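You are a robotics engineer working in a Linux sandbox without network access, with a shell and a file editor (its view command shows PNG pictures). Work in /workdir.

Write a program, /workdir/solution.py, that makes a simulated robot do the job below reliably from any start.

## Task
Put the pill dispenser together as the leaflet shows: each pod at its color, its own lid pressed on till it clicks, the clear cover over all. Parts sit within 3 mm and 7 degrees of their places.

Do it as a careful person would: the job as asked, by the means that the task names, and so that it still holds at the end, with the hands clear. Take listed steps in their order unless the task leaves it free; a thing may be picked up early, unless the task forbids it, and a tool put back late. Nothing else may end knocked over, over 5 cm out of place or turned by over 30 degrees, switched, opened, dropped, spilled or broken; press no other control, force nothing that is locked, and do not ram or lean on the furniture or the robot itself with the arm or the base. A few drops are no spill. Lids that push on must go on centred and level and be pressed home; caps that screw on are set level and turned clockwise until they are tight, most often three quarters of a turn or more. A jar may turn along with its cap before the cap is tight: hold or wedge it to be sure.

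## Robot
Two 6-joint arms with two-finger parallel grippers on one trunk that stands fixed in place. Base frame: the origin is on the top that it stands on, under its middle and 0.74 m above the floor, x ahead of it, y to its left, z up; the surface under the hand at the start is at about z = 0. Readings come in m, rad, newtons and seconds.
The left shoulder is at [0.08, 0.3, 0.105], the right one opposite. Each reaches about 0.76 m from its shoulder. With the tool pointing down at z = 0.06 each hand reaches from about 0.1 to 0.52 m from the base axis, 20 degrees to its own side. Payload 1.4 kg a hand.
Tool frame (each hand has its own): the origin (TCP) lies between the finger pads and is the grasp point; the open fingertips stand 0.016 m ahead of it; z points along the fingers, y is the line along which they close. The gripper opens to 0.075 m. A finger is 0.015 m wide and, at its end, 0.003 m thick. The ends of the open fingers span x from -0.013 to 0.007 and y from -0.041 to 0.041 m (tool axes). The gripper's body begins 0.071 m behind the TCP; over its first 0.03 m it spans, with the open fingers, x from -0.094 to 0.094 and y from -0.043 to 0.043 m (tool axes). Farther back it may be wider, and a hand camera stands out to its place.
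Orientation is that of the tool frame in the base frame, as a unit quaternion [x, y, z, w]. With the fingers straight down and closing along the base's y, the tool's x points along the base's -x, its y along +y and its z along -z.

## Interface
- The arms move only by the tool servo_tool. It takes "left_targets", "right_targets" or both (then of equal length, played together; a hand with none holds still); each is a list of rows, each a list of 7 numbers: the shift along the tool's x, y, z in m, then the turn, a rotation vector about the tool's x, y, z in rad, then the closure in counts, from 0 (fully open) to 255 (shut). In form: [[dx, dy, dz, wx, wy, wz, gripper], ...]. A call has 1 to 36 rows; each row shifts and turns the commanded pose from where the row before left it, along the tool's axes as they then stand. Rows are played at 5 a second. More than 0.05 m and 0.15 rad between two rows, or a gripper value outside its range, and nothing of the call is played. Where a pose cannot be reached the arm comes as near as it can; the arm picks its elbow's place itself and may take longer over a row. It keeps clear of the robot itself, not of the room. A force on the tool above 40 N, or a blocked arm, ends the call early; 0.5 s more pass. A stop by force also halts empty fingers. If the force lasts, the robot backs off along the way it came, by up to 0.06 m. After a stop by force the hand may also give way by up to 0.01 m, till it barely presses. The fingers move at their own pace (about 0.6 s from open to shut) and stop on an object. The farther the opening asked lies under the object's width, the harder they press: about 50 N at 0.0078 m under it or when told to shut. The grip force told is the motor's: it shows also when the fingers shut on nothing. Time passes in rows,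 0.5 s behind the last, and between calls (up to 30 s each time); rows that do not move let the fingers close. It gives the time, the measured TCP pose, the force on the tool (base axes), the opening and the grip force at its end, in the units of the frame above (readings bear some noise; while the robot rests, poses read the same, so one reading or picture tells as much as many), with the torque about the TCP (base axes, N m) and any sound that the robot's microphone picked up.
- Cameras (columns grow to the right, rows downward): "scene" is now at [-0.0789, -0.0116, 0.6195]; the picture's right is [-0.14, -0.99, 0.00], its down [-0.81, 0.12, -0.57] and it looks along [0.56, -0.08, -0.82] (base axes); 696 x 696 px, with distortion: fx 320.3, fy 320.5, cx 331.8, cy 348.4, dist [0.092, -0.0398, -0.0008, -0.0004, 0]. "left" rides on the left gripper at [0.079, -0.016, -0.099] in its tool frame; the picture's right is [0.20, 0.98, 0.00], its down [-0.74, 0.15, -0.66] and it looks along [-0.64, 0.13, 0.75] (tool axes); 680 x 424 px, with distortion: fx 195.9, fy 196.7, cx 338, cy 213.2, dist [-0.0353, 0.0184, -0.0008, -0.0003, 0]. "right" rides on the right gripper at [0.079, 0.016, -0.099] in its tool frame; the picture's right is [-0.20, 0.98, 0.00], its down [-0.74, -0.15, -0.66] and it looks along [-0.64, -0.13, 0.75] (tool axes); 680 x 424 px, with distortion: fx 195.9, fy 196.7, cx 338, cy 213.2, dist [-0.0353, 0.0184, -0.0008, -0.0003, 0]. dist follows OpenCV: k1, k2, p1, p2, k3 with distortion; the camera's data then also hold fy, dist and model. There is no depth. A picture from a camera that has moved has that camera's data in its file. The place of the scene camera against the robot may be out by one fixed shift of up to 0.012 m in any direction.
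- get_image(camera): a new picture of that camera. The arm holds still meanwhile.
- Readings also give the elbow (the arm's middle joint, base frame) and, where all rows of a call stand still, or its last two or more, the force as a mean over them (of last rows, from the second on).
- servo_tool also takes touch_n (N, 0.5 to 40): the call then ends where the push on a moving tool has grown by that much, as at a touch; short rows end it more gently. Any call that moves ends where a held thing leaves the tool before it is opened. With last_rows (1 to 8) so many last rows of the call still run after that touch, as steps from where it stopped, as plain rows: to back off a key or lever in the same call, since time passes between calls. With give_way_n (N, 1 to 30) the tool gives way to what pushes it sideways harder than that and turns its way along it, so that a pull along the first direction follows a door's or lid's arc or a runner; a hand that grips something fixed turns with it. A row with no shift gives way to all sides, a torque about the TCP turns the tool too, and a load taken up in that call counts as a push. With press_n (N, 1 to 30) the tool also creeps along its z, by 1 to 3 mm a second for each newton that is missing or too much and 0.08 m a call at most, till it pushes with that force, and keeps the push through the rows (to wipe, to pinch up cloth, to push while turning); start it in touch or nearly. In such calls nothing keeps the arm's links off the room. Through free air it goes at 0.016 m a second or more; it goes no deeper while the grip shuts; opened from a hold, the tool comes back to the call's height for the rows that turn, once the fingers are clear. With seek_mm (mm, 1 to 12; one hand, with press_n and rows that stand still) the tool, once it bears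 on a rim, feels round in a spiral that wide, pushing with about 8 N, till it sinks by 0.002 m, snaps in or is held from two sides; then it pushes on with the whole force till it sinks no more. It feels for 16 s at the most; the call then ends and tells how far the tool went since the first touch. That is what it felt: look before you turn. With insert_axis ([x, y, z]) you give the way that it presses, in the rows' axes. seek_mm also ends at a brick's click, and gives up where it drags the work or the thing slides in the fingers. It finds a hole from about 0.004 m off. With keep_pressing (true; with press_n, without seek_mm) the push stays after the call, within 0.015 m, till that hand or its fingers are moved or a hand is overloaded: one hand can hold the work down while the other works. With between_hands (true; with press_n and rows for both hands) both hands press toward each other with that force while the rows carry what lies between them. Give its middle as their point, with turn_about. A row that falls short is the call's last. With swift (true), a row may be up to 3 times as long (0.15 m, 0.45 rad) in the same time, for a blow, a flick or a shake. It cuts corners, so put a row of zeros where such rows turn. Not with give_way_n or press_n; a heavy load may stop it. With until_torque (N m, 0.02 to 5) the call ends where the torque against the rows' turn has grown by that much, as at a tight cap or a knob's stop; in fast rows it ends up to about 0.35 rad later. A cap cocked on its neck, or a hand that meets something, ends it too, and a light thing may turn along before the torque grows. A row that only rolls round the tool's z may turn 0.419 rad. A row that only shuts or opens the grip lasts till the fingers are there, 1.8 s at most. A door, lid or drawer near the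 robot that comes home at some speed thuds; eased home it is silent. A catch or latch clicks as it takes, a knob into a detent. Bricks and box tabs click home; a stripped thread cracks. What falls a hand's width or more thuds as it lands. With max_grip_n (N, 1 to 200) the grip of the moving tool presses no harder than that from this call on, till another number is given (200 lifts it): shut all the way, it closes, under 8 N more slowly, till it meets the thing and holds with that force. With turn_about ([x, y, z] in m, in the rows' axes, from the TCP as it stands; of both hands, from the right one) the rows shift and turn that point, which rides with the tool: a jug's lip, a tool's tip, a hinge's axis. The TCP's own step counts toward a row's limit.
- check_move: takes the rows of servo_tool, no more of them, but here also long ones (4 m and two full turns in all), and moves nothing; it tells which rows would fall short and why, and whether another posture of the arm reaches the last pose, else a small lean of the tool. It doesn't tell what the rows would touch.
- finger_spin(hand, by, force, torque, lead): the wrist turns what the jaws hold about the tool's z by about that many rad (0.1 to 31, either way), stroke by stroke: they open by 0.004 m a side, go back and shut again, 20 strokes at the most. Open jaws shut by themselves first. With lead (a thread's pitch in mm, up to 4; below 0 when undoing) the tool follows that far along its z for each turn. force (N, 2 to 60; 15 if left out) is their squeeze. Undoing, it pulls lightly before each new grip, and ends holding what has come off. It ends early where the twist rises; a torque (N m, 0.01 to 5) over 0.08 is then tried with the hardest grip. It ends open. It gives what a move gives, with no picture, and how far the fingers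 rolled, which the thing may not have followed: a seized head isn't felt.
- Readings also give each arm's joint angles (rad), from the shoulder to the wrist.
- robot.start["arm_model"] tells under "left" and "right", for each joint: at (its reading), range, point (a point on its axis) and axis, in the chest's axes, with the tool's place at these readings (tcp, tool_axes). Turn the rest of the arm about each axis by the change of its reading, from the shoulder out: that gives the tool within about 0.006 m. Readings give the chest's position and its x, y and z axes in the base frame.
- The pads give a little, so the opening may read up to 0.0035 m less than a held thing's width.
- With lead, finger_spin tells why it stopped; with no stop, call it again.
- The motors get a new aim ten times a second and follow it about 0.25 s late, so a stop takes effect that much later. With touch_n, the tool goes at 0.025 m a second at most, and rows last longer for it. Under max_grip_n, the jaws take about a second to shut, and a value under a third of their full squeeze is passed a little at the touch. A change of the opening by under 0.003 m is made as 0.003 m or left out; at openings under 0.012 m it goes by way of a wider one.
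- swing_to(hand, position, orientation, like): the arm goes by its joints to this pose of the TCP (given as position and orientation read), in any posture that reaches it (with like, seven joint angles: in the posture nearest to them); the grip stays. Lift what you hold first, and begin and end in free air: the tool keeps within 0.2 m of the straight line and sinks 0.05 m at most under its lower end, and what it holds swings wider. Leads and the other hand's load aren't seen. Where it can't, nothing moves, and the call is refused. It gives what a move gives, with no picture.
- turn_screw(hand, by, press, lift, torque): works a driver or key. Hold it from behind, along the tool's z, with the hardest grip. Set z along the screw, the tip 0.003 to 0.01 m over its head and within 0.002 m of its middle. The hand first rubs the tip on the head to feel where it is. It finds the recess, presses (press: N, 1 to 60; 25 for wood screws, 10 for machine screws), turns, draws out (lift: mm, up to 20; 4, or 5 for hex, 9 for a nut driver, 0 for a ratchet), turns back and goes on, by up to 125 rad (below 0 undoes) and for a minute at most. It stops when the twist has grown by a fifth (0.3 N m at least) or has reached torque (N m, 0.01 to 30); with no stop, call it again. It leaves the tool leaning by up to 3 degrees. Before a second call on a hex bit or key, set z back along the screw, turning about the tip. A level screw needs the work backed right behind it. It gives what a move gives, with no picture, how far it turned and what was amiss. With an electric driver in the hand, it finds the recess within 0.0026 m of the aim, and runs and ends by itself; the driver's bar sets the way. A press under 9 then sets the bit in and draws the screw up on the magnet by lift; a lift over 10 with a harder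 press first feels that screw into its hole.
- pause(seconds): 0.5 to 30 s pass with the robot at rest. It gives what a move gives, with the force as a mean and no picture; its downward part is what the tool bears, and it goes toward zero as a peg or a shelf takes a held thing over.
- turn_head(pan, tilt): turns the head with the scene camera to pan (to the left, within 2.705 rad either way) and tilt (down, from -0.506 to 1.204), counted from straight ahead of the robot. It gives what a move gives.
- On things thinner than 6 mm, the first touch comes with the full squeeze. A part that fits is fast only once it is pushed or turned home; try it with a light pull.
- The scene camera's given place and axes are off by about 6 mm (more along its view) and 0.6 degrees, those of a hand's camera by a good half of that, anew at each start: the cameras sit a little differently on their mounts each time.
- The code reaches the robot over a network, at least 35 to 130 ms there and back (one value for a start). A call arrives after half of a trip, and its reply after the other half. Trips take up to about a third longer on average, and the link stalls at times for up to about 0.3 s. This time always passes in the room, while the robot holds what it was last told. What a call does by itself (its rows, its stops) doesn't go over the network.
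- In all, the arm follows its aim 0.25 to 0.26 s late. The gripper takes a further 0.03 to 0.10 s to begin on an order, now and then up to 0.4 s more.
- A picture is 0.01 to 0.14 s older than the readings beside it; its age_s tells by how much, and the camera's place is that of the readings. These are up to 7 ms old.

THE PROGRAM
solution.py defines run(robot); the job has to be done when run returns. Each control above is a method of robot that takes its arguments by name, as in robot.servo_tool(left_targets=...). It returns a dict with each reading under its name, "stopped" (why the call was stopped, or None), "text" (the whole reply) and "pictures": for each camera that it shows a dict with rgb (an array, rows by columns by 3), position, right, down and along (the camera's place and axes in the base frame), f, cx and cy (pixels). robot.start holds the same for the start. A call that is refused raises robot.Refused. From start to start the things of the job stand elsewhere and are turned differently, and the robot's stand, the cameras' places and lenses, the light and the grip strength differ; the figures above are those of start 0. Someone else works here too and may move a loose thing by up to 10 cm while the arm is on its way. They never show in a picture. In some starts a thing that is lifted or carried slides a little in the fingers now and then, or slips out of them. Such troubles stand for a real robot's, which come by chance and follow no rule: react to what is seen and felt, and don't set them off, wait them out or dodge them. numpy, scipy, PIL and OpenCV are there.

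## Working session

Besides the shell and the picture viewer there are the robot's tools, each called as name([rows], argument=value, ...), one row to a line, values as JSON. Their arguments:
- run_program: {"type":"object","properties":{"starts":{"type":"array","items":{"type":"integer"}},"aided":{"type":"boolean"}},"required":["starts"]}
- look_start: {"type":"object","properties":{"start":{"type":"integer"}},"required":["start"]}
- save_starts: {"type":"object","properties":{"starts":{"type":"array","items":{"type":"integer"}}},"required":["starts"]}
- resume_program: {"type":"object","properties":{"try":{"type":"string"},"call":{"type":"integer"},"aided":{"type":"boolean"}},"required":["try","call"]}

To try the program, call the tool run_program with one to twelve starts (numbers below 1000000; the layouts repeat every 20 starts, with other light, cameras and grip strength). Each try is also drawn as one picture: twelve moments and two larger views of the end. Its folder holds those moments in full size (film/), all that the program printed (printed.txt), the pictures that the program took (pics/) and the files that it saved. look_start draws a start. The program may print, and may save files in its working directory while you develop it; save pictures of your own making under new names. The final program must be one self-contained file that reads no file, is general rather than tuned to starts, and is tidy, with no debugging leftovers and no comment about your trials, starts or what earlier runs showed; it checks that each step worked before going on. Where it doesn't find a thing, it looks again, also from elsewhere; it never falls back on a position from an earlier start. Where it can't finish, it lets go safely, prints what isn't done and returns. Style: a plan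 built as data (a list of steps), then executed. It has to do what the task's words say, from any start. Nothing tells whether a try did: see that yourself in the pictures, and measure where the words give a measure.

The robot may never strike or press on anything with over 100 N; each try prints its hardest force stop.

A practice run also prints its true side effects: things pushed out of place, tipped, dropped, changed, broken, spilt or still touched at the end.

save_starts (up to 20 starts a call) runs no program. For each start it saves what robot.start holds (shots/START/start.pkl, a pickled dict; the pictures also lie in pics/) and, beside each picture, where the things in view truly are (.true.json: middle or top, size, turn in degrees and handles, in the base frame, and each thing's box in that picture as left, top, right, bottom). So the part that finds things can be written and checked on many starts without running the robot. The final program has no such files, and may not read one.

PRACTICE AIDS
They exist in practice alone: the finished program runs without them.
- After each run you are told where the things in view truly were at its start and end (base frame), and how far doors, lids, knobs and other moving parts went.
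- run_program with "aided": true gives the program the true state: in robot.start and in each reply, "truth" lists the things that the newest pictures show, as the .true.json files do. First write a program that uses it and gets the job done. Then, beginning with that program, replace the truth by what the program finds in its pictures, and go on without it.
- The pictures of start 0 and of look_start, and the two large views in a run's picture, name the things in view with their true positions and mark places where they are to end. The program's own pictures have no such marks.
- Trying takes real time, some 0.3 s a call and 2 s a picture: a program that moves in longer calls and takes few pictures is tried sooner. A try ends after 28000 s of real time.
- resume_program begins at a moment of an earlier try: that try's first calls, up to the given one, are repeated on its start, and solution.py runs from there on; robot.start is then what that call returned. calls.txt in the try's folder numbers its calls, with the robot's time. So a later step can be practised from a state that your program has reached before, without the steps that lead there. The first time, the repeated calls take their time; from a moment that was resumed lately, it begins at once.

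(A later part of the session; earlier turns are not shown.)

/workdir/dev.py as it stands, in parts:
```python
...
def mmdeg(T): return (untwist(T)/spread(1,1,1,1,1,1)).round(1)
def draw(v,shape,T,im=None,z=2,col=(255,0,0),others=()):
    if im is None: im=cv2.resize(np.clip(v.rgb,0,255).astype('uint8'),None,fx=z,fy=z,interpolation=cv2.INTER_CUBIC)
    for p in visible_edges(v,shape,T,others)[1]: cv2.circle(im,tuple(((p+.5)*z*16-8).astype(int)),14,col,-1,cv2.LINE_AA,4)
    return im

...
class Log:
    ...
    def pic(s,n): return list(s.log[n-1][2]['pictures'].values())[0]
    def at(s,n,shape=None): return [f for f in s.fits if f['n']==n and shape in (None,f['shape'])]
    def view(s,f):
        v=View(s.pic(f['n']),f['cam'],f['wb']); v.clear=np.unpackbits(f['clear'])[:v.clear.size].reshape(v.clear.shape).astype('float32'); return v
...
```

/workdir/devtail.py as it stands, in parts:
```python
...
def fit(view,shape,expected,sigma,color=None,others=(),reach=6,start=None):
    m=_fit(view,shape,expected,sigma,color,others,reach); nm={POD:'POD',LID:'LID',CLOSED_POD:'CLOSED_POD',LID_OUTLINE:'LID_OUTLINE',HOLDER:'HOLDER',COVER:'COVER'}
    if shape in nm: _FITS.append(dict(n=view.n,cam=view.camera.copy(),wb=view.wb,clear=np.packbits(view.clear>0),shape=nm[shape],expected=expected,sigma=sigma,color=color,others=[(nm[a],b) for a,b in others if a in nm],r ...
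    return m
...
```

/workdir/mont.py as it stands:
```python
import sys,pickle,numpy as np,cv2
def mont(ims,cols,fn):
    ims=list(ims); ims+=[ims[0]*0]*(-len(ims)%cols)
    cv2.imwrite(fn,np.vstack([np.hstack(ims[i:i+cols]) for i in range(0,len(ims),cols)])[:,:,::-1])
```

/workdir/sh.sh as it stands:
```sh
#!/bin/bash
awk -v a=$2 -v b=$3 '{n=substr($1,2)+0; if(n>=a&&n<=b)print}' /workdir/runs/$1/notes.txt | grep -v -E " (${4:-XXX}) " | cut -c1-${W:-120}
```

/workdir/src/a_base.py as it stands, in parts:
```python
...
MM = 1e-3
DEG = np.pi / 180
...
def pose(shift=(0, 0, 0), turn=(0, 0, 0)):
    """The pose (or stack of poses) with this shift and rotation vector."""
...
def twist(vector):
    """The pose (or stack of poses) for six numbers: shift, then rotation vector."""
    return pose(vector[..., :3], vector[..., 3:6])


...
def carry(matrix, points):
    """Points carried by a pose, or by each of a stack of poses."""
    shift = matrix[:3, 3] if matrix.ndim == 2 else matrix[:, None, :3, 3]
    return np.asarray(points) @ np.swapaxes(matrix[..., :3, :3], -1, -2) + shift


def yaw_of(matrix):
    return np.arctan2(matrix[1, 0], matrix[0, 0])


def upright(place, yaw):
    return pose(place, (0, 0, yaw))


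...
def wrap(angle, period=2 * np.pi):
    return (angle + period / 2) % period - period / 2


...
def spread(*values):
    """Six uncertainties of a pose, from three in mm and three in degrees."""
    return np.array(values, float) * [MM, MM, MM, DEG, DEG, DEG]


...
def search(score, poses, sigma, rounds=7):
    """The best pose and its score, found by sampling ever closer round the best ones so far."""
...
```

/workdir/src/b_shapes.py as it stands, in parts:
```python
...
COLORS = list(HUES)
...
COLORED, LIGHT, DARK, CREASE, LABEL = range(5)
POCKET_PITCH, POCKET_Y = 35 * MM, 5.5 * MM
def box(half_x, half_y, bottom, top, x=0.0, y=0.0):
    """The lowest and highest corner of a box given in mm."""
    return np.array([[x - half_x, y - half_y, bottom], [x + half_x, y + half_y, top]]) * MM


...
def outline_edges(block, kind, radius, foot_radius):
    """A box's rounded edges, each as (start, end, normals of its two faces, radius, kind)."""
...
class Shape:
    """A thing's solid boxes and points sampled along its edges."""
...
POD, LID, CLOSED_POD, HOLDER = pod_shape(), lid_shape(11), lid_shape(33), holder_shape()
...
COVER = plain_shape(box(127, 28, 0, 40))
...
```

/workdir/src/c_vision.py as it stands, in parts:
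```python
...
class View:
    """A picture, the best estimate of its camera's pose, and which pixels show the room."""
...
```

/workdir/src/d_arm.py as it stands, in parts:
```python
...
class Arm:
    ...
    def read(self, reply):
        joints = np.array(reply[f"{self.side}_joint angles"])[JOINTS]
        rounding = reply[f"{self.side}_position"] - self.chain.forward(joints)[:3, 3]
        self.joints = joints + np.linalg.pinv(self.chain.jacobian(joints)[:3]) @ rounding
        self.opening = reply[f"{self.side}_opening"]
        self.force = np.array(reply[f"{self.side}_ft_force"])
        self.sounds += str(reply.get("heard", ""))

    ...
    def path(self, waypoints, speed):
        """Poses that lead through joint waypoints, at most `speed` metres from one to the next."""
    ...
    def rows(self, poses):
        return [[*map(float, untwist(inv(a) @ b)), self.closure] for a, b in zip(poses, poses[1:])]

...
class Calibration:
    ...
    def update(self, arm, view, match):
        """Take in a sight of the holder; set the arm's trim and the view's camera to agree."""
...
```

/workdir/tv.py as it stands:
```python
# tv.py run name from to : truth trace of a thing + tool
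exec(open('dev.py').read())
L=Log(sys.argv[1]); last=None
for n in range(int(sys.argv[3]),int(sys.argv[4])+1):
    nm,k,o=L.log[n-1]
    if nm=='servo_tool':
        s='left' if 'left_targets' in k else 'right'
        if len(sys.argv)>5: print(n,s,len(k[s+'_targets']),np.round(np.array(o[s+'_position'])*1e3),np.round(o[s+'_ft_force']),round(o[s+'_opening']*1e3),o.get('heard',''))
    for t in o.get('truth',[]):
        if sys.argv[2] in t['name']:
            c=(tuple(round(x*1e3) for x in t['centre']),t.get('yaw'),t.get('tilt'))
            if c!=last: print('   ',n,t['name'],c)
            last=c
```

run_program(starts=[12,28,40,41,42,43,45,48], aided=true)

```text
start 12: the program ran to its end; ended at 632 s after 475 calls; force stops 0; side effects: none; picture: runs/020_start12/film.png
truly, at the start (base frame, m): red pill pod middle [0.317, 0.242, 0.014], turned 177.0 degrees; orange pill pod middle [0.176, 0.076, 0.014], turned 165.0 degrees; yellow pill pod middle [0.407, 0.282, 0.014], turned -11.0 degrees; green pill pod middle [0.26, 0.288, 0.013], turned -4.0 degrees; teal pill pod middle [0.423, 0.132, 0.014], turned -108.0 degrees; blue pill pod middle [0.218, 0.176, 0.014], turned -86.0 degrees; purple pill pod middle [0.346, 0.11, 0.014], turned -176.0 degrees; dispenser cover middle [0.426, -0.048, 0.02], turned -82.0 degrees; red pod lid middle [0.275, -0.354, 0.005], turned 161.0 degrees; orange pod lid middle [0.455, -0.23, 0.005], turned -77.0 degrees; yellow pod lid middle [0.366, -0.243, 0.005], turned -88.0 degrees; green pod lid middle [0.476, -0.315, 0.005], turned 4.0 degrees; teal pod lid middle [0.286, -0.283, 0.005], turned 75.0 degrees; blue pod lid middle [0.402, -0.309, 0.005], turned 119.0 degrees; purple pod lid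 middle [0.339, -0.377, 0.005], turned -87.0 degrees; pill pod board middle [0.341, -0.059, -0.003], turned -82.0 degrees
truly, at the end (base frame, m): red pill pod middle [0.293, 0.039, 0.026], turned 97.0 degrees; orange pill pod middle [0.297, 0.004, 0.026], turned 98.0 degrees; yellow pill pod middle [0.302, -0.03, 0.026], turned -82.0 degrees; green pill pod middle [0.306, -0.064, 0.026], turned 98.0 degrees; teal pill pod middle [0.311, -0.099, 0.026], turned -82.0 degrees; blue pill pod middle [0.316, -0.133, 0.026], turned -82.0 degrees; purple pill pod middle [0.32, -0.167, 0.026], turned -82.0 degrees; dispenser cover middle [0.307, -0.064, 0.032], turned -82.0 degrees; red pod lid middle [0.293, 0.039, 0.039], turned -83.0 degrees; orange pod lid middle [0.297, 0.004, 0.039], turned -82.0 degrees; yellow pod lid middle [0.302, -0.03, 0.039], turned -82.0 degrees; green pod lid middle [0.306, -0.064, 0.039], turned -82.0 degrees; teal pod lid middle [0.311, -0.099, 0.039], turned -82.0 degrees; blue pod lid middle [0.316, -0.133, 0.039], turned -82.0 degrees; purple pod lid middle [0.32, -0.167, 0.039], turned -83.0 degrees; coral towel middle [0.372, -0.595, 0.015], its own corners [[0.316, -0.489, 0.0], [0.293, -0.6, 0.0], [0.289, -0.721, 0.001], [0.35, -0.503, 0.036]], 29% lying open
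The pill dispenser is assembled.

start 28: the program ran to its end; ended at 766 s after 569 calls; force stops 1, the hardest at 41 N; side effects: none; picture: runs/020_start28/film.png
truly, at the start (base frame, m): red pill pod middle [0.309, 0.571, 0.016], turned 88.0 degrees; orange pill pod middle [0.169, 0.405, 0.016], turned 157.0 degrees; yellow pill pod middle [0.403, 0.548, 0.016], turned 173.0 degrees; green pill pod middle [0.238, 0.592, 0.016], turned 68.0 degrees; teal pill pod middle [0.389, 0.483, 0.016], turned -146.0 degrees; blue pill pod middle [0.004, 0.481, 0.01], turned -164.0 degrees; purple pill pod middle [0.307, 0.481, 0.016], turned -148.0 degrees; dispenser cover middle [0.429, 0.262, 0.022], turned 84.0 degrees; red pod lid middle [0.243, 0.02, 0.008], turned -89.0 degrees; orange pod lid middle [0.397, 0.074, 0.008], turned -47.0 degrees; yellow pod lid middle [0.309, 0.099, 0.008], turned -120.0 degrees; green pod lid middle [0.419, -0.008, 0.008], turned 173.0 degrees; teal pod lid middle [0.193, 0.075, 0.008], turned 2.0 degrees; blue pod lid middle [0.321, 0.012, 0.008], turned -71.0 degrees; purple pod lid middle [0.292, -0.042, 0.008], turned -91.0 degrees; coral towel middle [0.309, -0.262, 0.018], its own corners [[0.262, -0.151, 0.002], [0.23, -0.261, 0.003], [0.218, -0.382, 0.004], [0.295, -0.169, 0.039]], 29% lying open
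truly, at the end (base frame, m): red pill pod middle [0.277, 0.376, 0.028], turned 94.0 degrees; orange pill pod middle [0.279, 0.342, 0.028], turned 92.0 degrees; yellow pill pod middle [0.281, 0.308, 0.028], turned 93.0 degrees; green pill pod middle [0.282, 0.272, 0.028], turned 93.0 degrees; teal pill pod middle [0.285, 0.238, 0.028], turned -86.0 degrees; blue pill pod middle [0.287, 0.204, 0.028], turned -86.0 degrees; purple pill pod middle [0.289, 0.169, 0.028], turned 94.0 degrees; dispenser cover middle [0.283, 0.273, 0.034], turned 93.0 degrees; red pod lid middle [0.277, 0.376, 0.042], turned -87.0 degrees; orange pod lid middle [0.279, 0.342, 0.042], turned -88.0 degrees; yellow pod lid middle [0.281, 0.308, 0.042], turned -87.0 degrees; green pod lid middle [0.282, 0.272, 0.042], turned -87.0 degrees; teal pod lid middle [0.285, 0.238, 0.042], turned -87.0 degrees; blue pod lid middle [0.287, 0.204, 0.042], turned -87.0 degrees; purple pod lid middle [0.289, 0.169, 0.042], turned -87.0 degrees; pill pod holder middle [0.277, 0.272, 0.012], turned -86.0 degrees
The pill dispenser is assembled.

start 40: the program ran to its end; ended at 681 s after 500 calls; force stops 0; side effects: none; picture: runs/020_start40/film.png
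truly, at the start (base frame, m): red pill pod middle [0.357, 0.209, 0.011], turned -82.0 degrees; orange pill pod middle [0.133, 0.107, 0.005], turned 87.0 degrees; yellow pill pod middle [0.447, 0.215, 0.011], turned -83.0 degrees; green pill pod middle [0.308, 0.271, 0.011], turned -88.0 degrees; teal pill pod middle [0.419, 0.154, 0.011], turned -167.0 degrees; blue pill pod middle [0.208, 0.225, 0.011], turned -63.0 degrees; purple pill pod middle [0.362, 0.144, 0.011], turned -84.0 degrees; dispenser cover middle [0.46, -0.034, 0.017], turned -86.0 degrees; red pod lid middle [0.314, -0.298, 0.002], turned -122.0 degrees; orange pod lid middle [0.44, -0.217, 0.002], turned 7.0 degrees; yellow pod lid middle [0.388, -0.225, 0.002], turned -92.0 degrees; green pod lid middle [0.46, -0.297, 0.002], turned -51.0 degrees; teal pod lid middle [0.237, -0.173, 0.002], turned 8.0 degrees; blue pod lid middle [0.393, -0.29, 0.002], turned -83.0 degrees; purple pod lid middle [0.38, -0.376, 0.002], turned 15.0 degrees; pill pod holder middle [0.335, -0.043, 0.007], turned -86.0 degrees
truly, at the end (base frame, m): red pill pod middle [0.333, 0.061, 0.023], turned -86.0 degrees; orange pill pod middle [0.336, 0.027, 0.023], turned 94.0 degrees; yellow pill pod middle [0.338, -0.009, 0.023], turned -86.0 degrees; green pill pod middle [0.34, -0.043, 0.023], turned -86.0 degrees; teal pill pod middle [0.343, -0.077, 0.023], turned 94.0 degrees; blue pill pod middle [0.345, -0.112, 0.023], turned -86.0 degrees; purple pill pod middle [0.348, -0.146, 0.023], turned -86.0 degrees; dispenser cover middle [0.341, -0.043, 0.029], turned -86.0 degrees; red pod lid middle [0.333, 0.061, 0.036], turned -86.0 degrees; orange pod lid middle [0.336, 0.027, 0.036], turned -86.0 degrees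; yellow pod lid middle [0.338, -0.009, 0.036], turned -86.0 degrees; green pod lid middle [0.34, -0.043, 0.036], turned -86.0 degrees; teal pod lid middle [0.343, -0.077, 0.036], turned -86.0 degrees; blue pod lid middle [0.345, -0.112, 0.036], turned -86.0 degrees; purple pod lid middle [0.348, -0.146, 0.036], turned -86.0 degrees; coral towel middle [0.371, -0.577, 0.012], its own corners [[0.323, -0.467, -0.003], [0.292, -0.577, -0.003], [0.28, -0.698, -0.002], [0.356, -0.484, 0.033]], 29% lying open
The pill dispenser is assembled.

start 41: the program ran to its end; ended at 733 s after 559 calls; force stops 0; side effects: none; picture: runs/020_start41/film.png
truly, at the start (base frame, m): red pill pod middle [0.412, 0.186, 0.014], turned -98.0 degrees; orange pill pod middle [0.229, 0.126, 0.012], turned -133.0 degrees; yellow pill pod middle [0.5, 0.167, 0.014], turned -99.0 degrees; green pill pod middle [0.378, 0.304, 0.013], turned -56.0 degrees; teal pill pod middle [0.468, 0.114, 0.014], turned 27.0 degrees; blue pill pod middle [0.273, 0.191, 0.014], turned 70.0 degrees; purple pill pod middle [0.398, 0.122, 0.014], turned -100.0 degrees; dispenser cover middle [0.443, -0.076, 0.02], turned -102.0 degrees; red pod lid middle [0.22, -0.285, 0.006], turned -105.0 degrees; orange pod lid middle [0.4, -0.273, 0.006], turned -83.0 degrees; yellow pod lid middle [0.341, -0.233, 0.006], turned 97.0 degrees; green pod lid middle [0.407, -0.373, 0.006], turned 49.0 degrees; teal pod lid middle [0.128, -0.165, 0.0], turned -93.0 degrees; blue pod lid middle [0.308, -0.303, 0.006], turned -99.0 degrees; purple pod lid middle [0.273, -0.367, 0.006], turned 152.0 degrees; pill pod board middle [0.36, -0.059, -0.003], turned -102.0 degrees
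truly, at the end (base frame, m): red pill pod middle [0.348, 0.05, 0.026], turned -102.0 degrees; orange pill pod middle [0.34, 0.016, 0.026], turned 78.0 degrees; yellow pill pod middle [0.332, -0.018, 0.026], turned -102.0 degrees; green pill pod middle [0.325, -0.052, 0.026], turned -102.0 degrees; teal pill pod middle [0.319, -0.086, 0.026], turned -102.0 degrees; blue pill pod middle [0.311, -0.12, 0.026], turned 78.0 degrees; purple pill pod middle [0.304, -0.154, 0.026], turned -102.0 degrees; dispenser cover middle [0.326, -0.052, 0.032], turned -102.0 degrees; red pod lid middle [0.348, 0.05, 0.04], turned -102.0 degrees; orange pod lid middle [0.34, 0.016, 0.04], turned -102.0 degrees; yellow pod lid middle [0.332, -0.018, 0.04], turned -102.0 degrees; green pod lid middle [0.325, -0.052, 0.04], turned -102.0 degrees; teal pod lid middle [0.319, -0.086, 0.04], turned -101.0 degrees; blue pod lid middle [0.311, -0.12, 0.04], turned -102.0 degrees; purple pod lid middle [0.304, -0.154, 0.04], turned -102.0 degrees; coral towel middle [0.208, -0.573, 0.016], its own corners [[0.192, -0.454, 0.0], [0.131, -0.552, 0.001], [0.087, -0.664, 0.002], [0.219, -0.48, 0.037]], 29% lying open
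purple lid: it has shifted in the fingers
The pill dispenser is assembled.

start 42: the program ran to its end; ended at 772 s after 589 calls; force stops 0; side effects: none; picture: runs/020_start42/film.png
truly, at the start (base frame, m): red pill pod middle [0.32, 0.212, 0.01], turned 50.0 degrees; orange pill pod middle [0.189, 0.034, 0.01], turned 35.0 degrees; yellow pill pod middle [0.392, 0.203, 0.01], turned -75.0 degrees; green pill pod middle [0.246, 0.237, 0.01], turned -80.0 degrees; teal pill pod middle [0.422, 0.136, 0.01], turned -139.0 degrees; blue pill pod middle [0.194, 0.161, 0.01], turned -161.0 degrees; purple pill pod middle [0.318, 0.12, 0.01], turned -76.0 degrees; dispenser cover middle [0.441, -0.042, 0.016], turned -78.0 degrees; red pod lid middle [0.324, -0.324, 0.002], turned -81.0 degrees; orange pod lid middle [0.486, -0.222, 0.002], turned -73.0 degrees; yellow pod lid middle [0.398, -0.241, 0.002], turned -84.0 degrees; green pod lid middle [0.525, -0.284, 0.002], turned -12.0 degrees; teal pod lid middle [0.26, -0.285, 0.002], turned 132.0 degrees; blue pod lid middle [0.404, -0.323, 0.002], turned -148.0 degrees; purple pod lid middle [0.367, -0.414, 0.002], turned 126.0 degrees; pill pod holder middle [0.318, -0.069, 0.006], turned -78.0 degrees
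truly, at the end (base frame, m): red pill pod middle [0.302, 0.033, 0.022], turned 102.0 degrees; orange pill pod middle [0.31, -0.001, 0.022], turned 102.0 degrees; yellow pill pod middle [0.317, -0.035, 0.022], turned -78.0 degrees; green pill pod middle [0.325, -0.069, 0.022], turned -78.0 degrees; teal pill pod middle [0.332, -0.102, 0.022], turned 102.0 degrees; blue pill pod middle [0.339, -0.136, 0.022], turned -78.0 degrees; purple pill pod middle [0.347, -0.17, 0.022], turned -78.0 degrees; dispenser cover middle [0.325, -0.068, 0.028], turned -78.0 degrees; red pod lid middle [0.302, 0.033, 0.036], turned -77.0 degrees; orange pod lid middle [0.31, -0.001, 0.036], turned -78.0 degrees; yellow pod lid middle [0.317, -0.035, 0.036], turned -78.0 degrees; green pod lid middle [0.325, -0.069, 0.036], turned -78.0 degrees; teal pod lid middle [0.332, -0.102, 0.036], turned -77.0 degrees; blue pod lid middle [0.339, -0.136, 0.036], turned -77.0 degrees; purple pod lid middle [0.347, -0.17, 0.036], turned -77.0 degrees; coral towel middle [0.432, -0.592, 0.012], its own corners [[0.369, -0.49, -0.004], [0.354, -0.604, -0.003], [0.36, -0.725, -0.002], [0.404, -0.502, 0.033]], 29% lying open
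yellow lid: it has shifted in the fingers
purple lid: it has shifted in the fingers
purple lid: the purple pod is not on its seat
The pill dispenser is assembled.

start 43: the program ran to its end; ended at 1146 s after 817 calls; force stops 0; side effects: none; picture: runs/020_start43/film.png
truly, at the start (base frame, m): red pill pod middle [0.367, 0.121, 0.017], turned -125.0 degrees; orange pill pod middle [0.17, 0.009, 0.011], turned -26.0 degrees; yellow pill pod middle [0.455, 0.161, 0.017], turned -71.0 degrees; green pill pod middle [0.338, 0.197, 0.017], turned -95.0 degrees; teal pill pod middle [0.481, 0.077, 0.017], turned -34.0 degrees; blue pill pod middle [0.26, 0.149, 0.017], turned 114.0 degrees; purple pill pod middle [0.377, 0.065, 0.017], turned -91.0 degrees; dispenser cover middle [0.47, -0.099, 0.023], turned -107.0 degrees; red pod lid middle [0.28, -0.363, 0.009], turned 145.0 degrees; orange pod lid middle [0.451, -0.284, 0.009], turned 73.0 degrees; yellow pod lid middle [0.348, -0.308, 0.009], turned 76.0 degrees; green pod lid middle [0.438, -0.407, 0.009], turned -28.0 degrees; teal pod lid middle [0.21, -0.224, 0.008], turned -27.0 degrees; blue pod lid middle [0.355, -0.369, 0.009], turned -90.0 degrees; purple pod lid middle [0.318, -0.442, 0.009], turned 80.0 degrees; pill pod board middle [0.368, -0.12, 0.0], turned -93.0 degrees
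truly, at the end (base frame, m): red pill pod middle [0.454, -0.028, 0.018], turned -58.0 degrees; orange pill pod middle [0.41, -0.037, 0.018], turned -132.0 degrees; yellow pill pod middle [0.398, -0.115, 0.022], turned -115.0 degrees; green pill pod middle [0.333, -0.118, 0.029], turned -92.0 degrees; teal pill pod middle [0.332, -0.153, 0.029], turned -93.0 degrees; blue pill pod middle [0.33, -0.188, 0.029], turned 87.0 degrees; purple pill pod middle [0.328, -0.225, 0.034], turned -92.0 degrees; dispenser cover middle [0.528, -0.083, 0.022], turned 86.0 degrees; red pod lid middle [0.442, -0.035, 0.018], turned 116.0 degrees; orange pod lid middle [0.418, -0.048, 0.018], turned -156.0 degrees; yellow pod lid middle [0.398, -0.115, 0.009], turned -115.0 degrees; green pod lid middle [0.333, -0.118, 0.043], turned -92.0 degrees; teal pod lid middle [0.332, -0.153, 0.043], turned -93.0 degrees; blue pod lid middle [0.33, -0.188, 0.043], turned -92.0 degrees; purple pod lid middle [0.327, -0.238, 0.039], turned -92.0 degrees; coral towel middle [0.298, -0.652, 0.019], its own corners [[0.264, -0.537, 0.003], [0.22, -0.643, 0.004], [0.194, -0.761, 0.005], [0.294, -0.558, 0.04]], 29% lying open
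purple pod: it does not come to rest over its seat
green lid: it has shifted in the fingers
purple lid: it has shifted in the fingers
cover: it is not right down on the holder
cover: the holder did not show where it was
cover: the fingers did not close on it squarely
cover: it is no longer where it was
cover: it is no longer where it was
cover: it is no longer where it was
cover: it is no longer where it was
cover: it is no longer where it was
cover: it is no longer where it was
cover: it is no longer where it was
cover: it is no longer where it was
cover: it is no longer where it was
cover: it is no longer where it was
cover: it is no longer where it was
cover: it is no longer where it was
cover: it is no longer where it was
cover: it is no longer where it was
cover: it is no longer where it was
Not done: put the cover over all (it could not be seated)

start 45: the program ran to its end; ended at 626 s after 465 calls; force stops 0; side effects: none; picture: runs/020_start45/film.png
truly, at the start (base frame, m): red pill pod middle [0.33, 0.261, 0.018], turned 96.0 degrees; orange pill pod middle [0.097, 0.073, 0.012], turned 11.0 degrees; yellow pill pod middle [0.383, 0.311, 0.018], turned 130.0 degrees; green pill pod middle [0.272, 0.34, 0.018], turned -109.0 degrees; teal pill pod middle [0.418, 0.213, 0.018], turned -71.0 degrees; blue pill pod middle [0.196, 0.215, 0.018], turned -174.0 degrees; purple pill pod middle [0.33, 0.192, 0.018], turned -75.0 degrees; dispenser cover middle [0.455, 0.032, 0.024], turned -77.0 degrees; red pod lid middle [0.342, -0.252, 0.01], turned -80.0 degrees; orange pod lid middle [0.511, -0.172, 0.01], turned 85.0 degrees; yellow pod lid middle [0.428, -0.167, 0.01], turned -29.0 degrees; green pod lid middle [0.522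, -0.234, 0.01], turned -164.0 degrees; teal pod lid middle [0.238, -0.206, 0.004], turned 8.0 degrees; blue pod lid middle [0.43, -0.231, 0.01], turned -74.0 degrees; purple pod lid middle [0.401, -0.305, 0.01], turned -82.0 degrees; coral towel middle [0.454, -0.518, 0.02], its own corners [[0.389, -0.417, 0.004], [0.376, -0.531, 0.005], [0.383, -0.652, 0.006], [0.424, -0.429, 0.041]], 29% lying open
truly, at the end (base frame, m): red pill pod middle [0.315, 0.106, 0.03], turned 103.0 degrees; orange pill pod middle [0.323, 0.072, 0.03], turned -77.0 degrees; yellow pill pod middle [0.331, 0.039, 0.03], turned 103.0 degrees; green pill pod middle [0.338, 0.005, 0.03], turned 104.0 degrees; teal pill pod middle [0.346, -0.029, 0.03], turned -77.0 degrees; blue pill pod middle [0.354, -0.064, 0.03], turned 103.0 degrees; purple pill pod middle [0.362, -0.096, 0.03], turned -77.0 degrees; dispenser cover middle [0.34, 0.003, 0.036], turned -77.0 degrees; red pod lid middle [0.315, 0.106, 0.044], turned -77.0 degrees; orange pod lid middle [0.323, 0.072, 0.044], turned -77.0 degrees; yellow pod lid middle [0.331, 0.039, 0.044], turned -77.0 degrees; green pod lid middle [0.338, 0.005, 0.044], turned -76.0 degrees; teal pod lid middle [0.346, -0.029, 0.044], turned -77.0 degrees; blue pod lid middle [0.354, -0.064, 0.044], turned -77.0 degrees; purple pod lid middle [0.362, -0.096, 0.044], turned -77.0 degrees; coral towel middle [0.454, -0.518, 0.02], its own corners [[0.389, -0.417, 0.004], [0.376, -0.531, 0.005], [0.383, -0.652, 0.006], [0.424, -0.429, 0.041]], 29% lying open
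The pill dispenser is assembled.

start 48: the program ran to its end; ended at 674 s after 525 calls; force stops 0; side effects: none; picture: runs/020_start48/film.png
truly, at the start (base frame, m): red pill pod middle [0.309, 0.571, 0.017], turned 88.0 degrees; orange pill pod middle [0.169, 0.405, 0.017], turned 157.0 degrees; yellow pill pod middle [0.403, 0.548, 0.017], turned 173.0 degrees; green pill pod middle [0.238, 0.592, 0.017], turned 68.0 degrees; teal pill pod middle [0.389, 0.483, 0.017], turned -146.0 degrees; blue pill pod middle [0.004, 0.481, 0.011], turned -164.0 degrees; purple pill pod middle [0.307, 0.481, 0.017], turned -148.0 degrees; dispenser cover middle [0.429, 0.262, 0.023], turned 84.0 degrees; red pod lid middle [0.243, 0.02, 0.009], turned -89.0 degrees; orange pod lid middle [0.397, 0.074, 0.009], turned -47.0 degrees; yellow pod lid middle [0.309, 0.099, 0.009], turned -120.0 degrees; green pod lid middle [0.419, -0.008, 0.009], turned 173.0 degrees; teal pod lid middle [0.193, 0.075, 0.009], turned 2.0 degrees; blue pod lid middle [0.321, 0.012, 0.009], turned -71.0 degrees; purple pod lid middle [0.292, -0.042, 0.009], turned -91.0 degrees; coral towel middle [0.309, -0.262, 0.019], its own corners [[0.262, -0.151, 0.003], [0.23, -0.261, 0.004], [0.218, -0.382, 0.005], [0.295, -0.169, 0.04]], 29% lying open
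truly, at the end (base frame, m): red pill pod middle [0.277, 0.378, 0.029], turned 94.0 degrees; orange pill pod middle [0.279, 0.343, 0.029], turned 94.0 degrees; yellow pill pod middle [0.281, 0.309, 0.029], turned 94.0 degrees; green pill pod middle [0.283, 0.274, 0.029], turned 94.0 degrees; teal pill pod middle [0.285, 0.239, 0.029], turned -86.0 degrees; blue pill pod middle [0.284, 0.204, 0.036], turned -86.0 degrees; purple pill pod middle [0.287, 0.169, 0.036], turned 94.0 degrees; dispenser cover middle [0.283, 0.275, 0.039], turned 94.0 degrees; red pod lid middle [0.277, 0.378, 0.043], turned -87.0 degrees; orange pod lid middle [0.279, 0.343, 0.043], turned -86.0 degrees; yellow pod lid middle [0.281, 0.309, 0.043], turned -86.0 degrees; green pod lid middle [0.283, 0.274, 0.043], turned -87.0 degrees; teal pod lid middle [0.285, 0.239, 0.043], turned -87.0 degrees; blue pod lid middle [0.298, 0.204, 0.036], turned -86.0 degrees; purple pod lid middle [0.301, 0.17, 0.036], turned -86.0 degrees; coral towel middle [0.309, -0.262, 0.019], its own corners [[0.262, -0.151, 0.003], [0.23, -0.261, 0.004], [0.218, -0.382, 0.005], [0.295, -0.169, 0.04]], 29% lying open
cover: it is not right down on the holder
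The pill dispenser is assembled.
```

```bash
cd /workdir && for s in 48 43; do n=$(grep -m1 "plan cover" runs/020_start$s/notes.txt | cut -d' ' -f1 | tr -d '#'); W=110 ./sh.sh 020_start$s $n $((n+48)) 'holder|touch|CHECK' | head -32; echo; done
```

```text
#431 plan cover left 0 0.056 0.075 0 direct
#433 sight cover 0.669 <427.3 266.5 3.5 -0.0 -0.0 -94.8> 
#435 sight cover 0.699 <427.9 266.1 3.4 -0.0 -0.0 -95.0> 
#436 at grasp <1.5 -0.3 -1.4 0.0 0.6 -0.6> [-0.8 1.2 1.3]
#437 gripped 55.7 <2.3 -0.0 -0.5 -0.0 -0.6 -0.0>
#440 miss <-1.4 -3.5 45.7 1.9 -0.1 -0.6> T[279, 273, 80] 92.0 0
#442 miss <0.5 -0.4 11.8 -1.1 0.1 0.1> T[282, 272, 47] 93.0 2
#443 press 2 [-5.7 -0.4 0.1] [-1.0 -1.4 13.6] 
#471 seated? cover 1 <1.0 6.8 0.0 0.0 0.0 0.0> T[281, 275, 39] 94.0 2
#471 TROUBLE cover it is not right down on the holder
#473 plan cover left 0 0.056 0.075 0 direct
#475 sight cover 1 <280.2 276.4 18.3 0.0 0.0 -86.4> ASKEW
#477 sight cover 1 <280.2 276.4 18.3 0.0 0.0 -86.4> ASKEW
#478 at grasp <-1.3 -0.1 1.7 -0.1 -0.6 -0.0> [1.8 -0.3 0.5]
#479 gripped 56 <1.8 0.0 1.3 0.0 -0.6 -0.0>

#635 plan cover right 0 0.056 0.075 0 direct
#637 sight cover 0.747 <458.8 -107.5 -2.7 -0.0 -0.0 -109.1> 
#639 sight cover 0.749 <459.2 -110.6 -2.7 -0.0 -0.0 -109.3> 
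#640 at grasp <-0.1 1.4 -2.8 -0.2 -0.7 -0.1> [-0.6 -0.1 2.1]
#641 gripped 56 <2.3 -0.0 -2.8 -0.0 -0.7 -0.0>
#644 miss <1.5 -4.7 38.7 -1.5 -1.5 -0.7> T[326, -119, 76] -93.0 1
#646 miss <-0.3 1.6 17.4 0.8 0.9 -0.3> T[333, -119, 52] -93.0 1
#648 miss <0.5 1.7 10.6 -5.1 0.7 -0.4> T[331, -119, 49] -93.0 1
#650 miss <-0.9 1.3 6.6 -9.1 0.6 -0.3> T[330, -118, 49] -92.0 1
#651 press 2 [-0.9 1.9 -3.6] [0.9 -0.6 3.8] 
#652 press 8 [-1.1 0.9 -5.2] [-3.0 -2.5 15.4] 
#680 seated? cover 1 <7.1 0.1 0.0 0.0 0.0 0.0> T[333, -118, 38] -93.0 1
#680 TROUBLE cover it is not right down on the holder
#682 plan cover right 0 0.056 0.075 0 direct
```

```bash
cd /workdir && python3 tv.py 020_start48 cover 442 525 | awk '{printf "%s %s%s%s%s%s | ", $1,$4,$5,$6,$7,$8}'; echo; python3 tv.py 020_start48 "purple pill" 440 525 | head -8;  W=110 ./sh.sh 020_start48 480 525 'touch|CHECK'|head -20; W=110 ./sh.sh 020_start48 440 443 'miss|press';echo; python3 tv.py 020_start43 cover 650 700 | awk '{printf "%s %s%s%s%s%s | ", $1,$4,$5,$6,$7,$8}'; echo; python3 tv.py 020_start43 "red pill" 640 700 | head -6; W=110 ./sh.sh 020_start43 644 650 'miss'; W=110 ./sh.sh 020_start43 683 696 'touch|CHECK'
```

```text
442 ((282,272,47),93.0,2) | 443 ((282,277,39),93.0,2) | 445 ((282,276,39),93.0,2) | 471 ((281,275,39),94.0,2) | 479 ((284,276,39),94.0,2) | 480 ((286,276,56),94.0,2) | 481 ((283,278,81),94.0,2) | 483 ((283,276,47),94.0,2) | 485 ((285,276,47),94.0,2) | 487 ((283,276,38),94.0,2) | 489 ((283,276,39),94.0,2) | 490 ((285,275,45),94.0,2) | 491 ((286,274,47),93.0,2) | 493 ((286,275,47),93.0,2) | 495 ((284,275,38),94.0,2) | 496 ((284,275,39),94.0,2) | 510 ((284,275,38),94.0,2) | 511 ((284,275,39),94.0,2) | 522 ((284,275,40),94.0,1) | 523 ((283,275,40),94.0,2) | 524 ((283,275,39),94.0,2) | 
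    440 purple pill pod ((289, 170, 29), 94.0, 0)
    441 purple pill pod ((287, 169, 36), 94.0, 90)
    523 purple pill pod ((287, 169, 36), 94.0, 88)
    524 purple pill pod ((287, 169, 36), 94.0, 90)
#482 holder left 0.623 197 <0.4 -0.2 0.2 0.2 -0.0 -0.0> 1
#482 miss <-2.6 -1.3 46.0 -0.3 0.0 0.7> T[283, 278, 81] 94.0 2
#484 holder left 0.625 120 <1.3 -0.0 0.2 -3.4 0.3 -0.3> 1
#484 miss <-0.9 -2.1 12.5 3.3 -0.3 0.2> T[283, 276, 47] 94.0 2
#486 holder left 0.799 115 <-0.3 0.1 -1.1 0.5 -0.4 0.1> 1
#486 miss <-1.0 -0.2 13.9 2.8 0.2 0.2> T[285, 276, 47] 94.0 2
#487 press 2 [-1.2 -1.8 3.2] [-1.6 2.3 22.5] 
#488 holder left 0.744 99 <-0.1 -0.5 -0.6 0.2 0.4 -0.0> 1
#488 miss <-1.2 -1.3 3.8 2.3 -0.2 0.3> T[283, 276, 38] 94.0 2
#492 holder left 0.656 126 <-0.1 0.5 0.9 0.9 -0.1 0.1> 1
#492 miss <1.3 0.9 13.2 1.7 -0.2 -0.1> T[286, 274, 47] 93.0 2
#494 holder left 0.614 124 <0.1 -0.0 0.2 0.7 -0.1 -0.0> 1
#494 miss <0.4 1.5 12.6 1.0 -0.2 -0.1> T[286, 275, 47] 93.0 2
#495 press 2 [0.0 -0.7 2.8] [-0.3 1.4 21.3] 
#501 holder left 0.891 155 <-0.3 1.0 0.7 -0.1 0.2 0.3> 1
#514 holder left 0.615 177 <-0.5 0.5 7.6 5.3 1.2 0.1> 3
#524 seated? cover 1 <3.5 3.6 0.0 0.0 0.0 0.0> T[283, 275, 39] 94.0 2
#525 real 1.1e+03 cpu 44.2 pics 155
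#440 holder left 0.778 200 <-0.4 0.0 0.1 -2.0 0.3 0.2> 1
#442 holder left 0.677 128 <0.3 0.3 0.6 1.2 -0.3 -0.3> 1

650 ((330,-118,49),-92.0,1) | 651 ((332,-118,39),-92.0,2) | 652 ((332,-118,38),-92.0,2) | 653 ((332,-118,39),-92.0,2) | 654 ((333,-118,38),-93.0,1) | 688 ((334,-119,38),-93.0,1) | 689 ((334,-119,55),-93.0,2) | 690 ((332,-122,81),-93.0,1) | 692 ((335,-120,49),-93.0,2) | 694 ((332,-120,41),-92.0,2) | 696 ((331,-122,39),-93.0,2) | 698 ((267,-438,86),147.0,9) | 
    640 red pill pod ((338, -15, 29), -92.0, 0)
    645 red pill pod ((342, -14, 39), -93.0, 71)
    646 red pill pod ((342, -14, 39), -93.0, 72)
    647 red pill pod ((339, -15, 39), -93.0, 74)
    649 red pill pod ((338, -15, 39), -92.0, 75)
    651 red pill pod ((335, -15, 36), -93.0, 90)
#644 holder right 0.533 113 <-1.1 1.8 6.5 1.4 1.4 0.4> 1
#646 holder right 0.786 125 <0.5 -1.2 -2.6 -0.8 -0.8 0.2> 1
#648 holder right 0.799 131 <0.2 0.5 3.3 5.8 0.1 0.0> 1
#650 holder right 0.634 130 <0.3 0.3 3.2 4.0 0.2 0.2> 1
#684 holder right 0.795 209 <-3.0 0.7 2.7 -2.3 1.9 0.3> 1
#684 sight cover 1 <316.3 -124.6 11.9 -0.0 -0.0 -94.2> ASKEW
#686 holder right 0.886 226 <1.9 1.0 0.4 0.4 0.1 -0.3> 1
#686 sight cover 1 <316.3 -124.6 11.9 -0.0 -0.0 -94.2> ASKEW
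#687 at grasp <0.0 -0.1 -0.7 0.3 0.1 -0.1> [-0.6 0.9 1.7]
#688 gripped 55.6 <-0.8 -0.0 -0.8 -0.0 -0.1 0.0>
#691 holder right 0.65 117 <-1.1 0.5 1.1 -0.2 0.5 -0.1> 1
#691 miss <2.2 -2.6 45.3 0.4 -0.4 -0.1> T[332, -122, 81] -93.0 1
#693 holder right 0.575 88 <0.4 -3.8 -12.1 2.1 0.8 0.4> 2
#693 miss <-0.7 4.9 25.2 -2.1 -1.0 0.2> T[335, -120, 49] -93.0 2
#695 holder right 0.527 77 <0.7 -2.6 -12.6 2.9 1.2 -0.2> 1
#695 miss <-1.2 7.0 29.6 -4.7 -1.9 0.4> T[332, -120, 41] -92.0 2
```

```bash
cd /workdir && cat > q3.py <<'E'
exec(open('dev.py').read())
L=Log('020_start43'); ims=[]
for n in (644,646,650,693):
    f=max(L.at(n,'HOLDER'),key=lambda f:f['share']); v=L.view(f)
    ims.append(draw(v,HOLDER,f['pose'],z=2,col=(255,0,0),others=[(globals()[a],b) for a,b in f['others']])[100:800,330:1030])
cv2.imwrite('v/a.png',np.vstack([np.hstack(ims[:2]),np.hstack(ims[2:])])[...,::-1])
E
python3 q3.py
```

```text
(no output)
```

View /workdir/v/a.png

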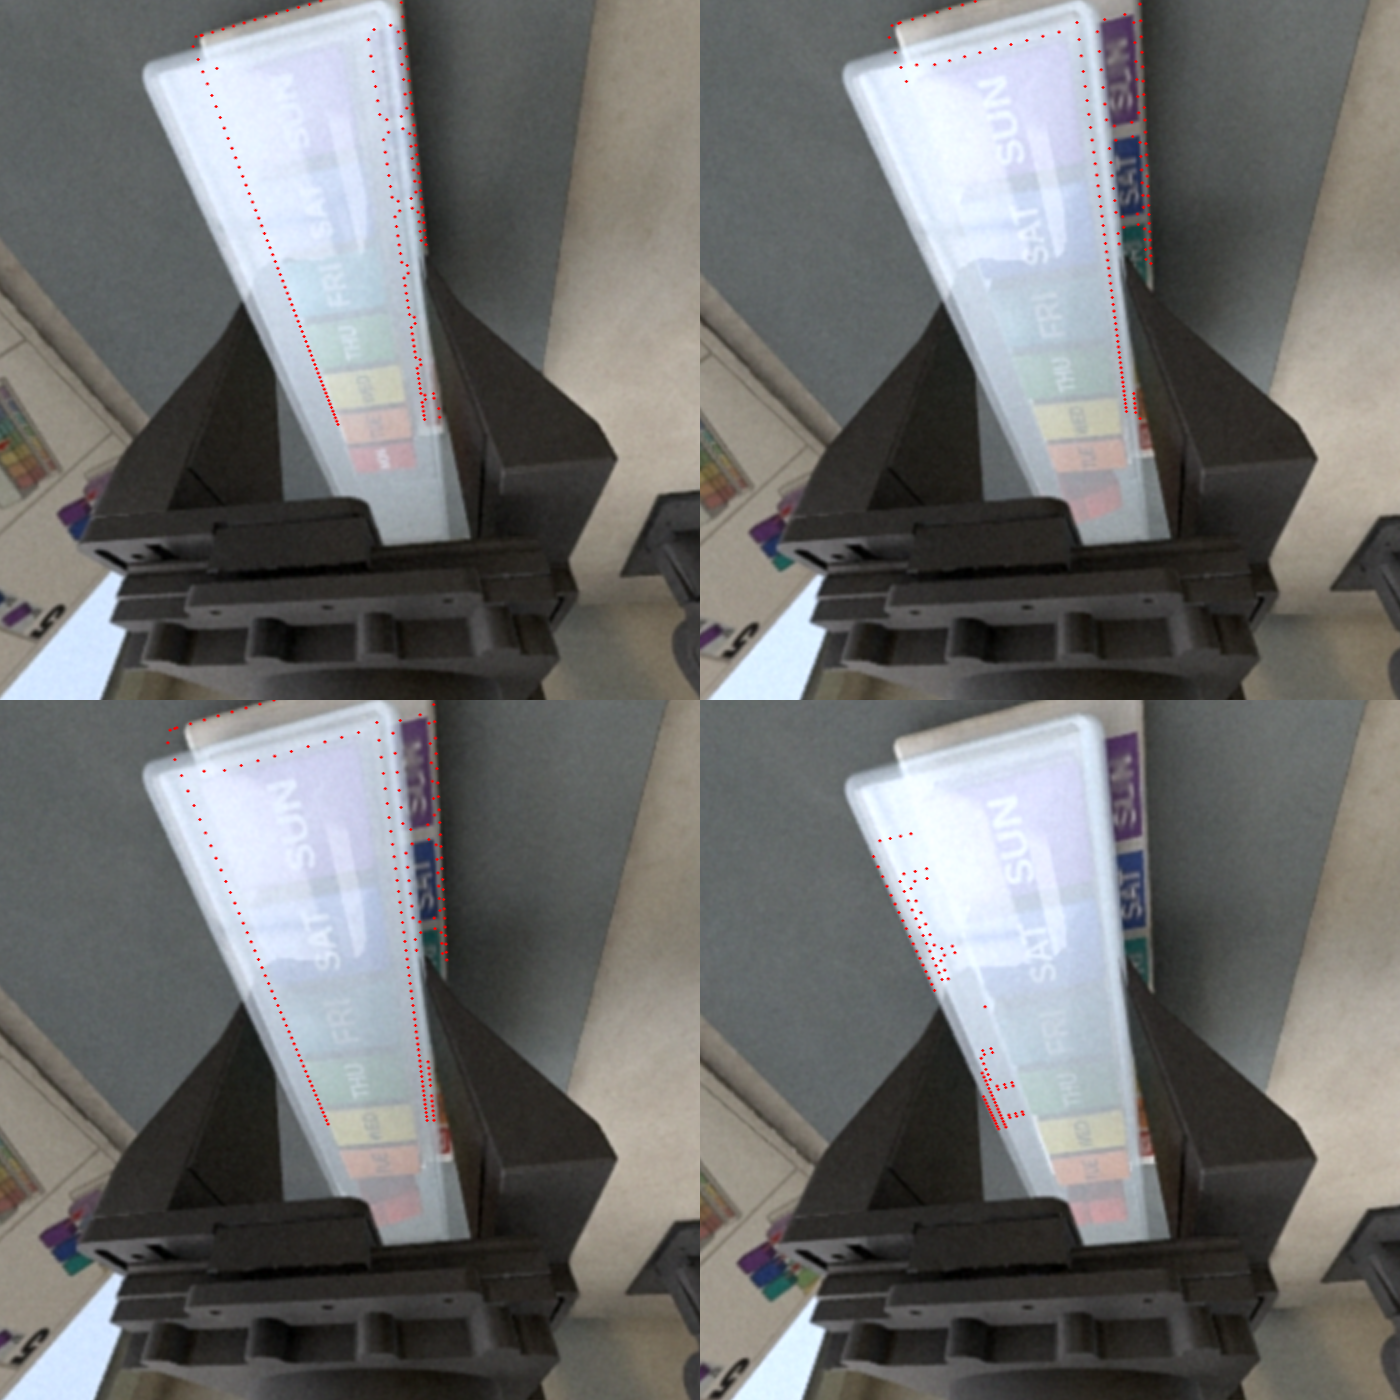

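```bash
cd /workdir && cat > q4.py <<'E'
exec(open('dev.py').read())
import re,os
C=pickle.load(open('covers.pkl','rb')) if os.path.exists('covers.pkl') else {}
for run in sorted(r for p in sys.argv[1:] for r in glob.glob('runs/'+p)):
    if run not in C:
        t=open(run+'/notes.txt').read()
        if 'plan cover' not in t: continue
        t=t[t.index('plan cover'):]; t=t[:t.index(' press ')] if ' press ' in t else t
        L=Log(run[5:]); T={}; n0=int(re.search(r'#(\d+) miss',t)[1])
        for _,_,o in L.log[:n0]: T.update({x['name']:x for x in o.get('truth',[])})
        P=np.array([T[c+' pill pod']['centre'] for c in COLORS]); d=np.polyfit(np.arange(7),P,1)[0]
        seat=upright(P.mean(0)+(0,0,.006),np.arctan2(d[1],d[0])); rows=[]
        for m in re.finditer(r'#(\d+) holder \w+ (\S+) \S+ <(.*)>.*\n#\d+ miss <(.*)> T\[(.*)\] (\S+)',t):
            n=int(m[1]); rows.append(dict(n=n,share=float(m[2]),corr=np.array(m[3].split(),float),est=np.array(m[4].split(),float),true=carry(inv(seat),np.array(eval(m[5]))*MM)*1e3,yaw=wrap(float(m[6])-yaw_of(seat)/DEG,180),f=L.at(n,'HOLDER')[0],pic=L.pic(n)))
        C[run]=rows
    r=C[run]; a,b=r[0],r[-1]
    print(run[5:].replace('_start',' ').ljust(7),'true',a['true'].round().astype(int),'%.1f'%a['yaw'],'err',(a['est'][:3]-a['true']).round(1),'%.1f'%(a['est'][5]-a['yaw']),'blind',(a['est'][:3]+a['corr'][:3]+np.cross(a['corr'][3:]*DEG,(0,0,58))-a['true']).round(1),'s%.2f'%a['share'],'| last',(b['est'][:3]-b['true']).round(1))
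pickle.dump(C,open('covers.pkl','wb'))
E
python3 q4.py '01[57]*' '020*' | sed 's/  */ /g'
```

```text
015 10 true [ 0 -2 44] -0.9 err [-0.1 -0.9 1.5] 0.3 blind [-0.9 1.5 1.2] s0.77 | last [-0.2 -0.4 -0.2]
015 11 true [ 1 -3 40] 0.3 err [ 0.3 -1.3 3.8] 0.4 blind [0.9 0.4 4. ] s0.81 | last [-0.4 -1. 4.1]
015 14 true [ 1 -1 45] 0.6 err [-0.3 -1.1 2.4] 0.0 blind [-0.1 -0. 2.1] s0.74 | last [-0.7 -0.6 0.6]
015 4 true [ 3 -2 41] -0.5 err [-0.4 -2.2 3.3] 1.4 blind [-1. -1.4 2.9] s0.75 | last [0.6 0.2 3.6]
015 6 true [ 0 -2 36] -0.1 err [-0.1 -1.8 8. ] -0.3 blind [-1. -0.2 8.6] s0.87 | last [-1. -1. 7.5]
015 7 true [ 0 -3 44] -0.7 err [-1.3 -2. 0.7] -0.1 blind [-1.5 1.1 0.9] s0.88 | last [-1.1 -0.1 -0.8]
015 8 true [ 1 -4 46] -0.5 err [-0.3 -1.2 -1.1] -0.2 blind [-0.3 0. -1.2] s0.88 | last [-0.2 -1. -2.1]
015 9 true [-1 -2 45] -0.6 err [-1.7 -1.8 -0.1] 0.3 blind [-2. 1.8 0.2] s0.78 | last [-0.6 -1.1 -0.3]
017 13 true [-1 -4 46] -0.1 err [-0.1 -0.5 -1. ] 0.4 blind [-1.7 1.4 -0.2] s0.94 | last [ 0.3 0.1 -2.4]
017 15 true [ 0 -4 46] -1.2 err [-2.2 0.1 -2.8] 1.0 blind [-3.8 1.7 -2.6] s0.93 | last [-1. 1.3 -3.3]
017 16 true [ 3 -2 43] 0.1 err [-1.8 -2. 1.5] 0.2 blind [-1.9 1.4 2. ] s0.71 | last [-0.9 -1.9 2.7]
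017 17 true [ 2 -7 49] -2.0 err [-0.9 -0.8 -4.8] 1.1 blind [-2.1 2.2 -4.4] s0.90 | last [-0.4 -0.5 -4.8]
017 18 true [-1 0 46] 0.2 err [ 0.5 -1.6 0.4] 0.6 blind [ 0.7 -0.1 0.3] s0.68 | last [ 1. -1.1 -0.8]
017 19 true [-3 -1 40] -1.1 err [-0.3 -2.2 2.6] 0.5 blind [0.4 0.2 2.7] s0.91 | last [ 0.6 -1.9 2.4]
020 12 true [ 2 -3 39] 0.4 err [-1.5 -2.1 4. ] 0.7 blind [-1.7 -0.5 3.9] s0.96 | last [-1.4 -1.2 4.3]
020 28 true [-2 -4 46] -0.3 err [ 0.2 -1.3 -1.8] -0.4 blind [ 0.4 0.2 -2. ] s0.69 | last [ 0.3 -1.3 -1.3]
020 40 true [ 0 -2 41] -0.0 err [-1.7 -1.4 2.1] 0.6 blind [-2.3 -0.3 2.9] s0.69 | last [-2.6 -1.6 1.3]
020 41 true [ 1 -3 42] 1.0 err [-0.5 -0.5 2.5] -0.5 blind [0.5 1.6 3. ] s0.87 | last [-2. 0.2 1.8]
020 42 true [-1 -4 42] 0.5 err [-1.8 -0.4 2.2] 0.5 blind [-0.8 0.7 2.4] s0.92 | last [-2.2 -0.8 2.8]
020 43 true [ 0 -7 41] -0.3 err [ 1. 2.3 -2.3] -0.4 blind [1.3 2.7 4.2] s0.53 | last [-0.2 4.3 -7.4]
020 45 true [-1 -1 41] 0.0 err [-1. -2. 1.1] -0.7 blind [-1. 0.2 1.2] s0.91 | last [-0.3 -1.9 1.3]
020 48 true [ 1 -3 45] -1.5 err [-2. -0. 0.7] 0.9 blind [-2.1 2. 0.8] s0.78 | last [-1.3 0.1 -0.2]
```

```bash
cd /workdir && cat > q5.py <<'E'
exec(open('dev.py').read())
C=pickle.load(open('covers.pkl','rb'))
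def vw(f,p):
    v=View(p,f['cam'],f['wb']); v.clear=np.unpackbits(f['clear'])[:v.clear.size].reshape(v.clear.shape).astype('float32'); return v
def rim(w):
    return Shape([box(127+w,w,40-2*w,40+w/2,y=s*27) for s in(-1,1)]+[box(w,28,40-2*w,40+w/2,x=s*126) for s in(-1,1)],outline_edges(COVER.bounds,LIGHT,0,0),.02)
for k in (0,1):
  S=[(r[k],vw(r[k]['f'],r[k]['pic'])) for r in C.values()]
  for name,sg,w,reach in (('old',spread(4,4,4,1.5,1.5,1.5),0,8),('tight',spread(2,2,1,.2,.3,.7),0,5),('tight rim2',spread(2,2,1,.2,.3,.7),2,5),('tighter rim2',spread(2,2,.3,.1,.2,.7),2,5),('old rim2',spread(4,4,4,1.5,1.5,1.5),2,8)):
    E=[];sh=[]
    for r,v in S:
        H=r['f']['expected']; seat=H@pose((0,POCKET_Y,.012)); cov=H@twist(r['corr']*spread(1,1,1,1,1,1))@inv(H)@seat@twist(r['est']*spread(1,1,1,1,1,1))
        others=[(CLOSED_POD,seat@pose((.035*i,0,0))) for i in range(-3,4)]+([(rim(w),cov)] if w else [])
        m=fit(v,HOLDER,H,sg,None,others,reach); e=mmdeg(inv(m.pose@inv(H)@seat)@cov); E.append(np.r_[e[:3]-r['true'],e[5]-r['yaw']]); sh.append((m.share,m.count))
    print(k,name.ljust(13),np.mean(E,0),np.std(E,0),'maxy %.1f'%np.abs(E)[:,1].max(),np.min(sh,0),np.median(sh,0))
E
python3 q5.py
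```

```text
0 old           [-0.73 -1.11  1.04  0.28] [0.9  1.05 2.69 0.54] maxy 2.5 [  0.52 117.  ] [  0.83 193.  ]
0 tight         [-0.66 -0.32  1.01  0.31] [1.02 0.72 2.59 0.53] maxy 1.7 [ 0.45 89.  ] [  0.73 188.5 ]
0 tight rim2    [-0.61 -0.37  0.91  0.27] [1.07 0.79 2.65 0.55] maxy 1.6 [ 0.51 69.  ] [  0.71 130.5 ]
0 tighter rim2  [-0.62 -0.36  1.3   0.28] [1.1  0.77 2.67 0.55] maxy 1.7 [ 0.39 53.  ] [  0.72 131.5 ]
0 old rim2      [-0.73 -0.66  0.71  0.27] [0.94 1.11 2.66 0.57] maxy 2.7 [ 0.5 87. ] [  0.76 131.5 ]
1 old           [-0.66 -0.43  0.53  0.19] [0.88 1.13 3.06 0.53] maxy 1.8 [ 0.59 86.  ] [  0.69 102.  ]
1 tight         [-0.69 -0.64  0.48  0.22] [0.86 0.83 2.46 0.53] maxy 1.6 [ 0.58 81.  ] [ 0.65 97.  ]
1 tight rim2    [-0.68 -0.88  0.39  0.25] [0.88 1.09 2.5  0.55] maxy 4.4 [ 0.5 63. ] [ 0.65 72.5 ]
1 tighter rim2  [-0.68 -0.89  0.29  0.26] [0.89 1.09 2.47 0.54] maxy 4.4 [ 0.49 63.  ] [ 0.66 72.5 ]
1 old rim2      [-0.62 -1.2   0.67  0.22] [0.88 2.02 2.59 0.53] maxy 9.6 [ 0.4 46. ] [ 0.71 71.  ]
```

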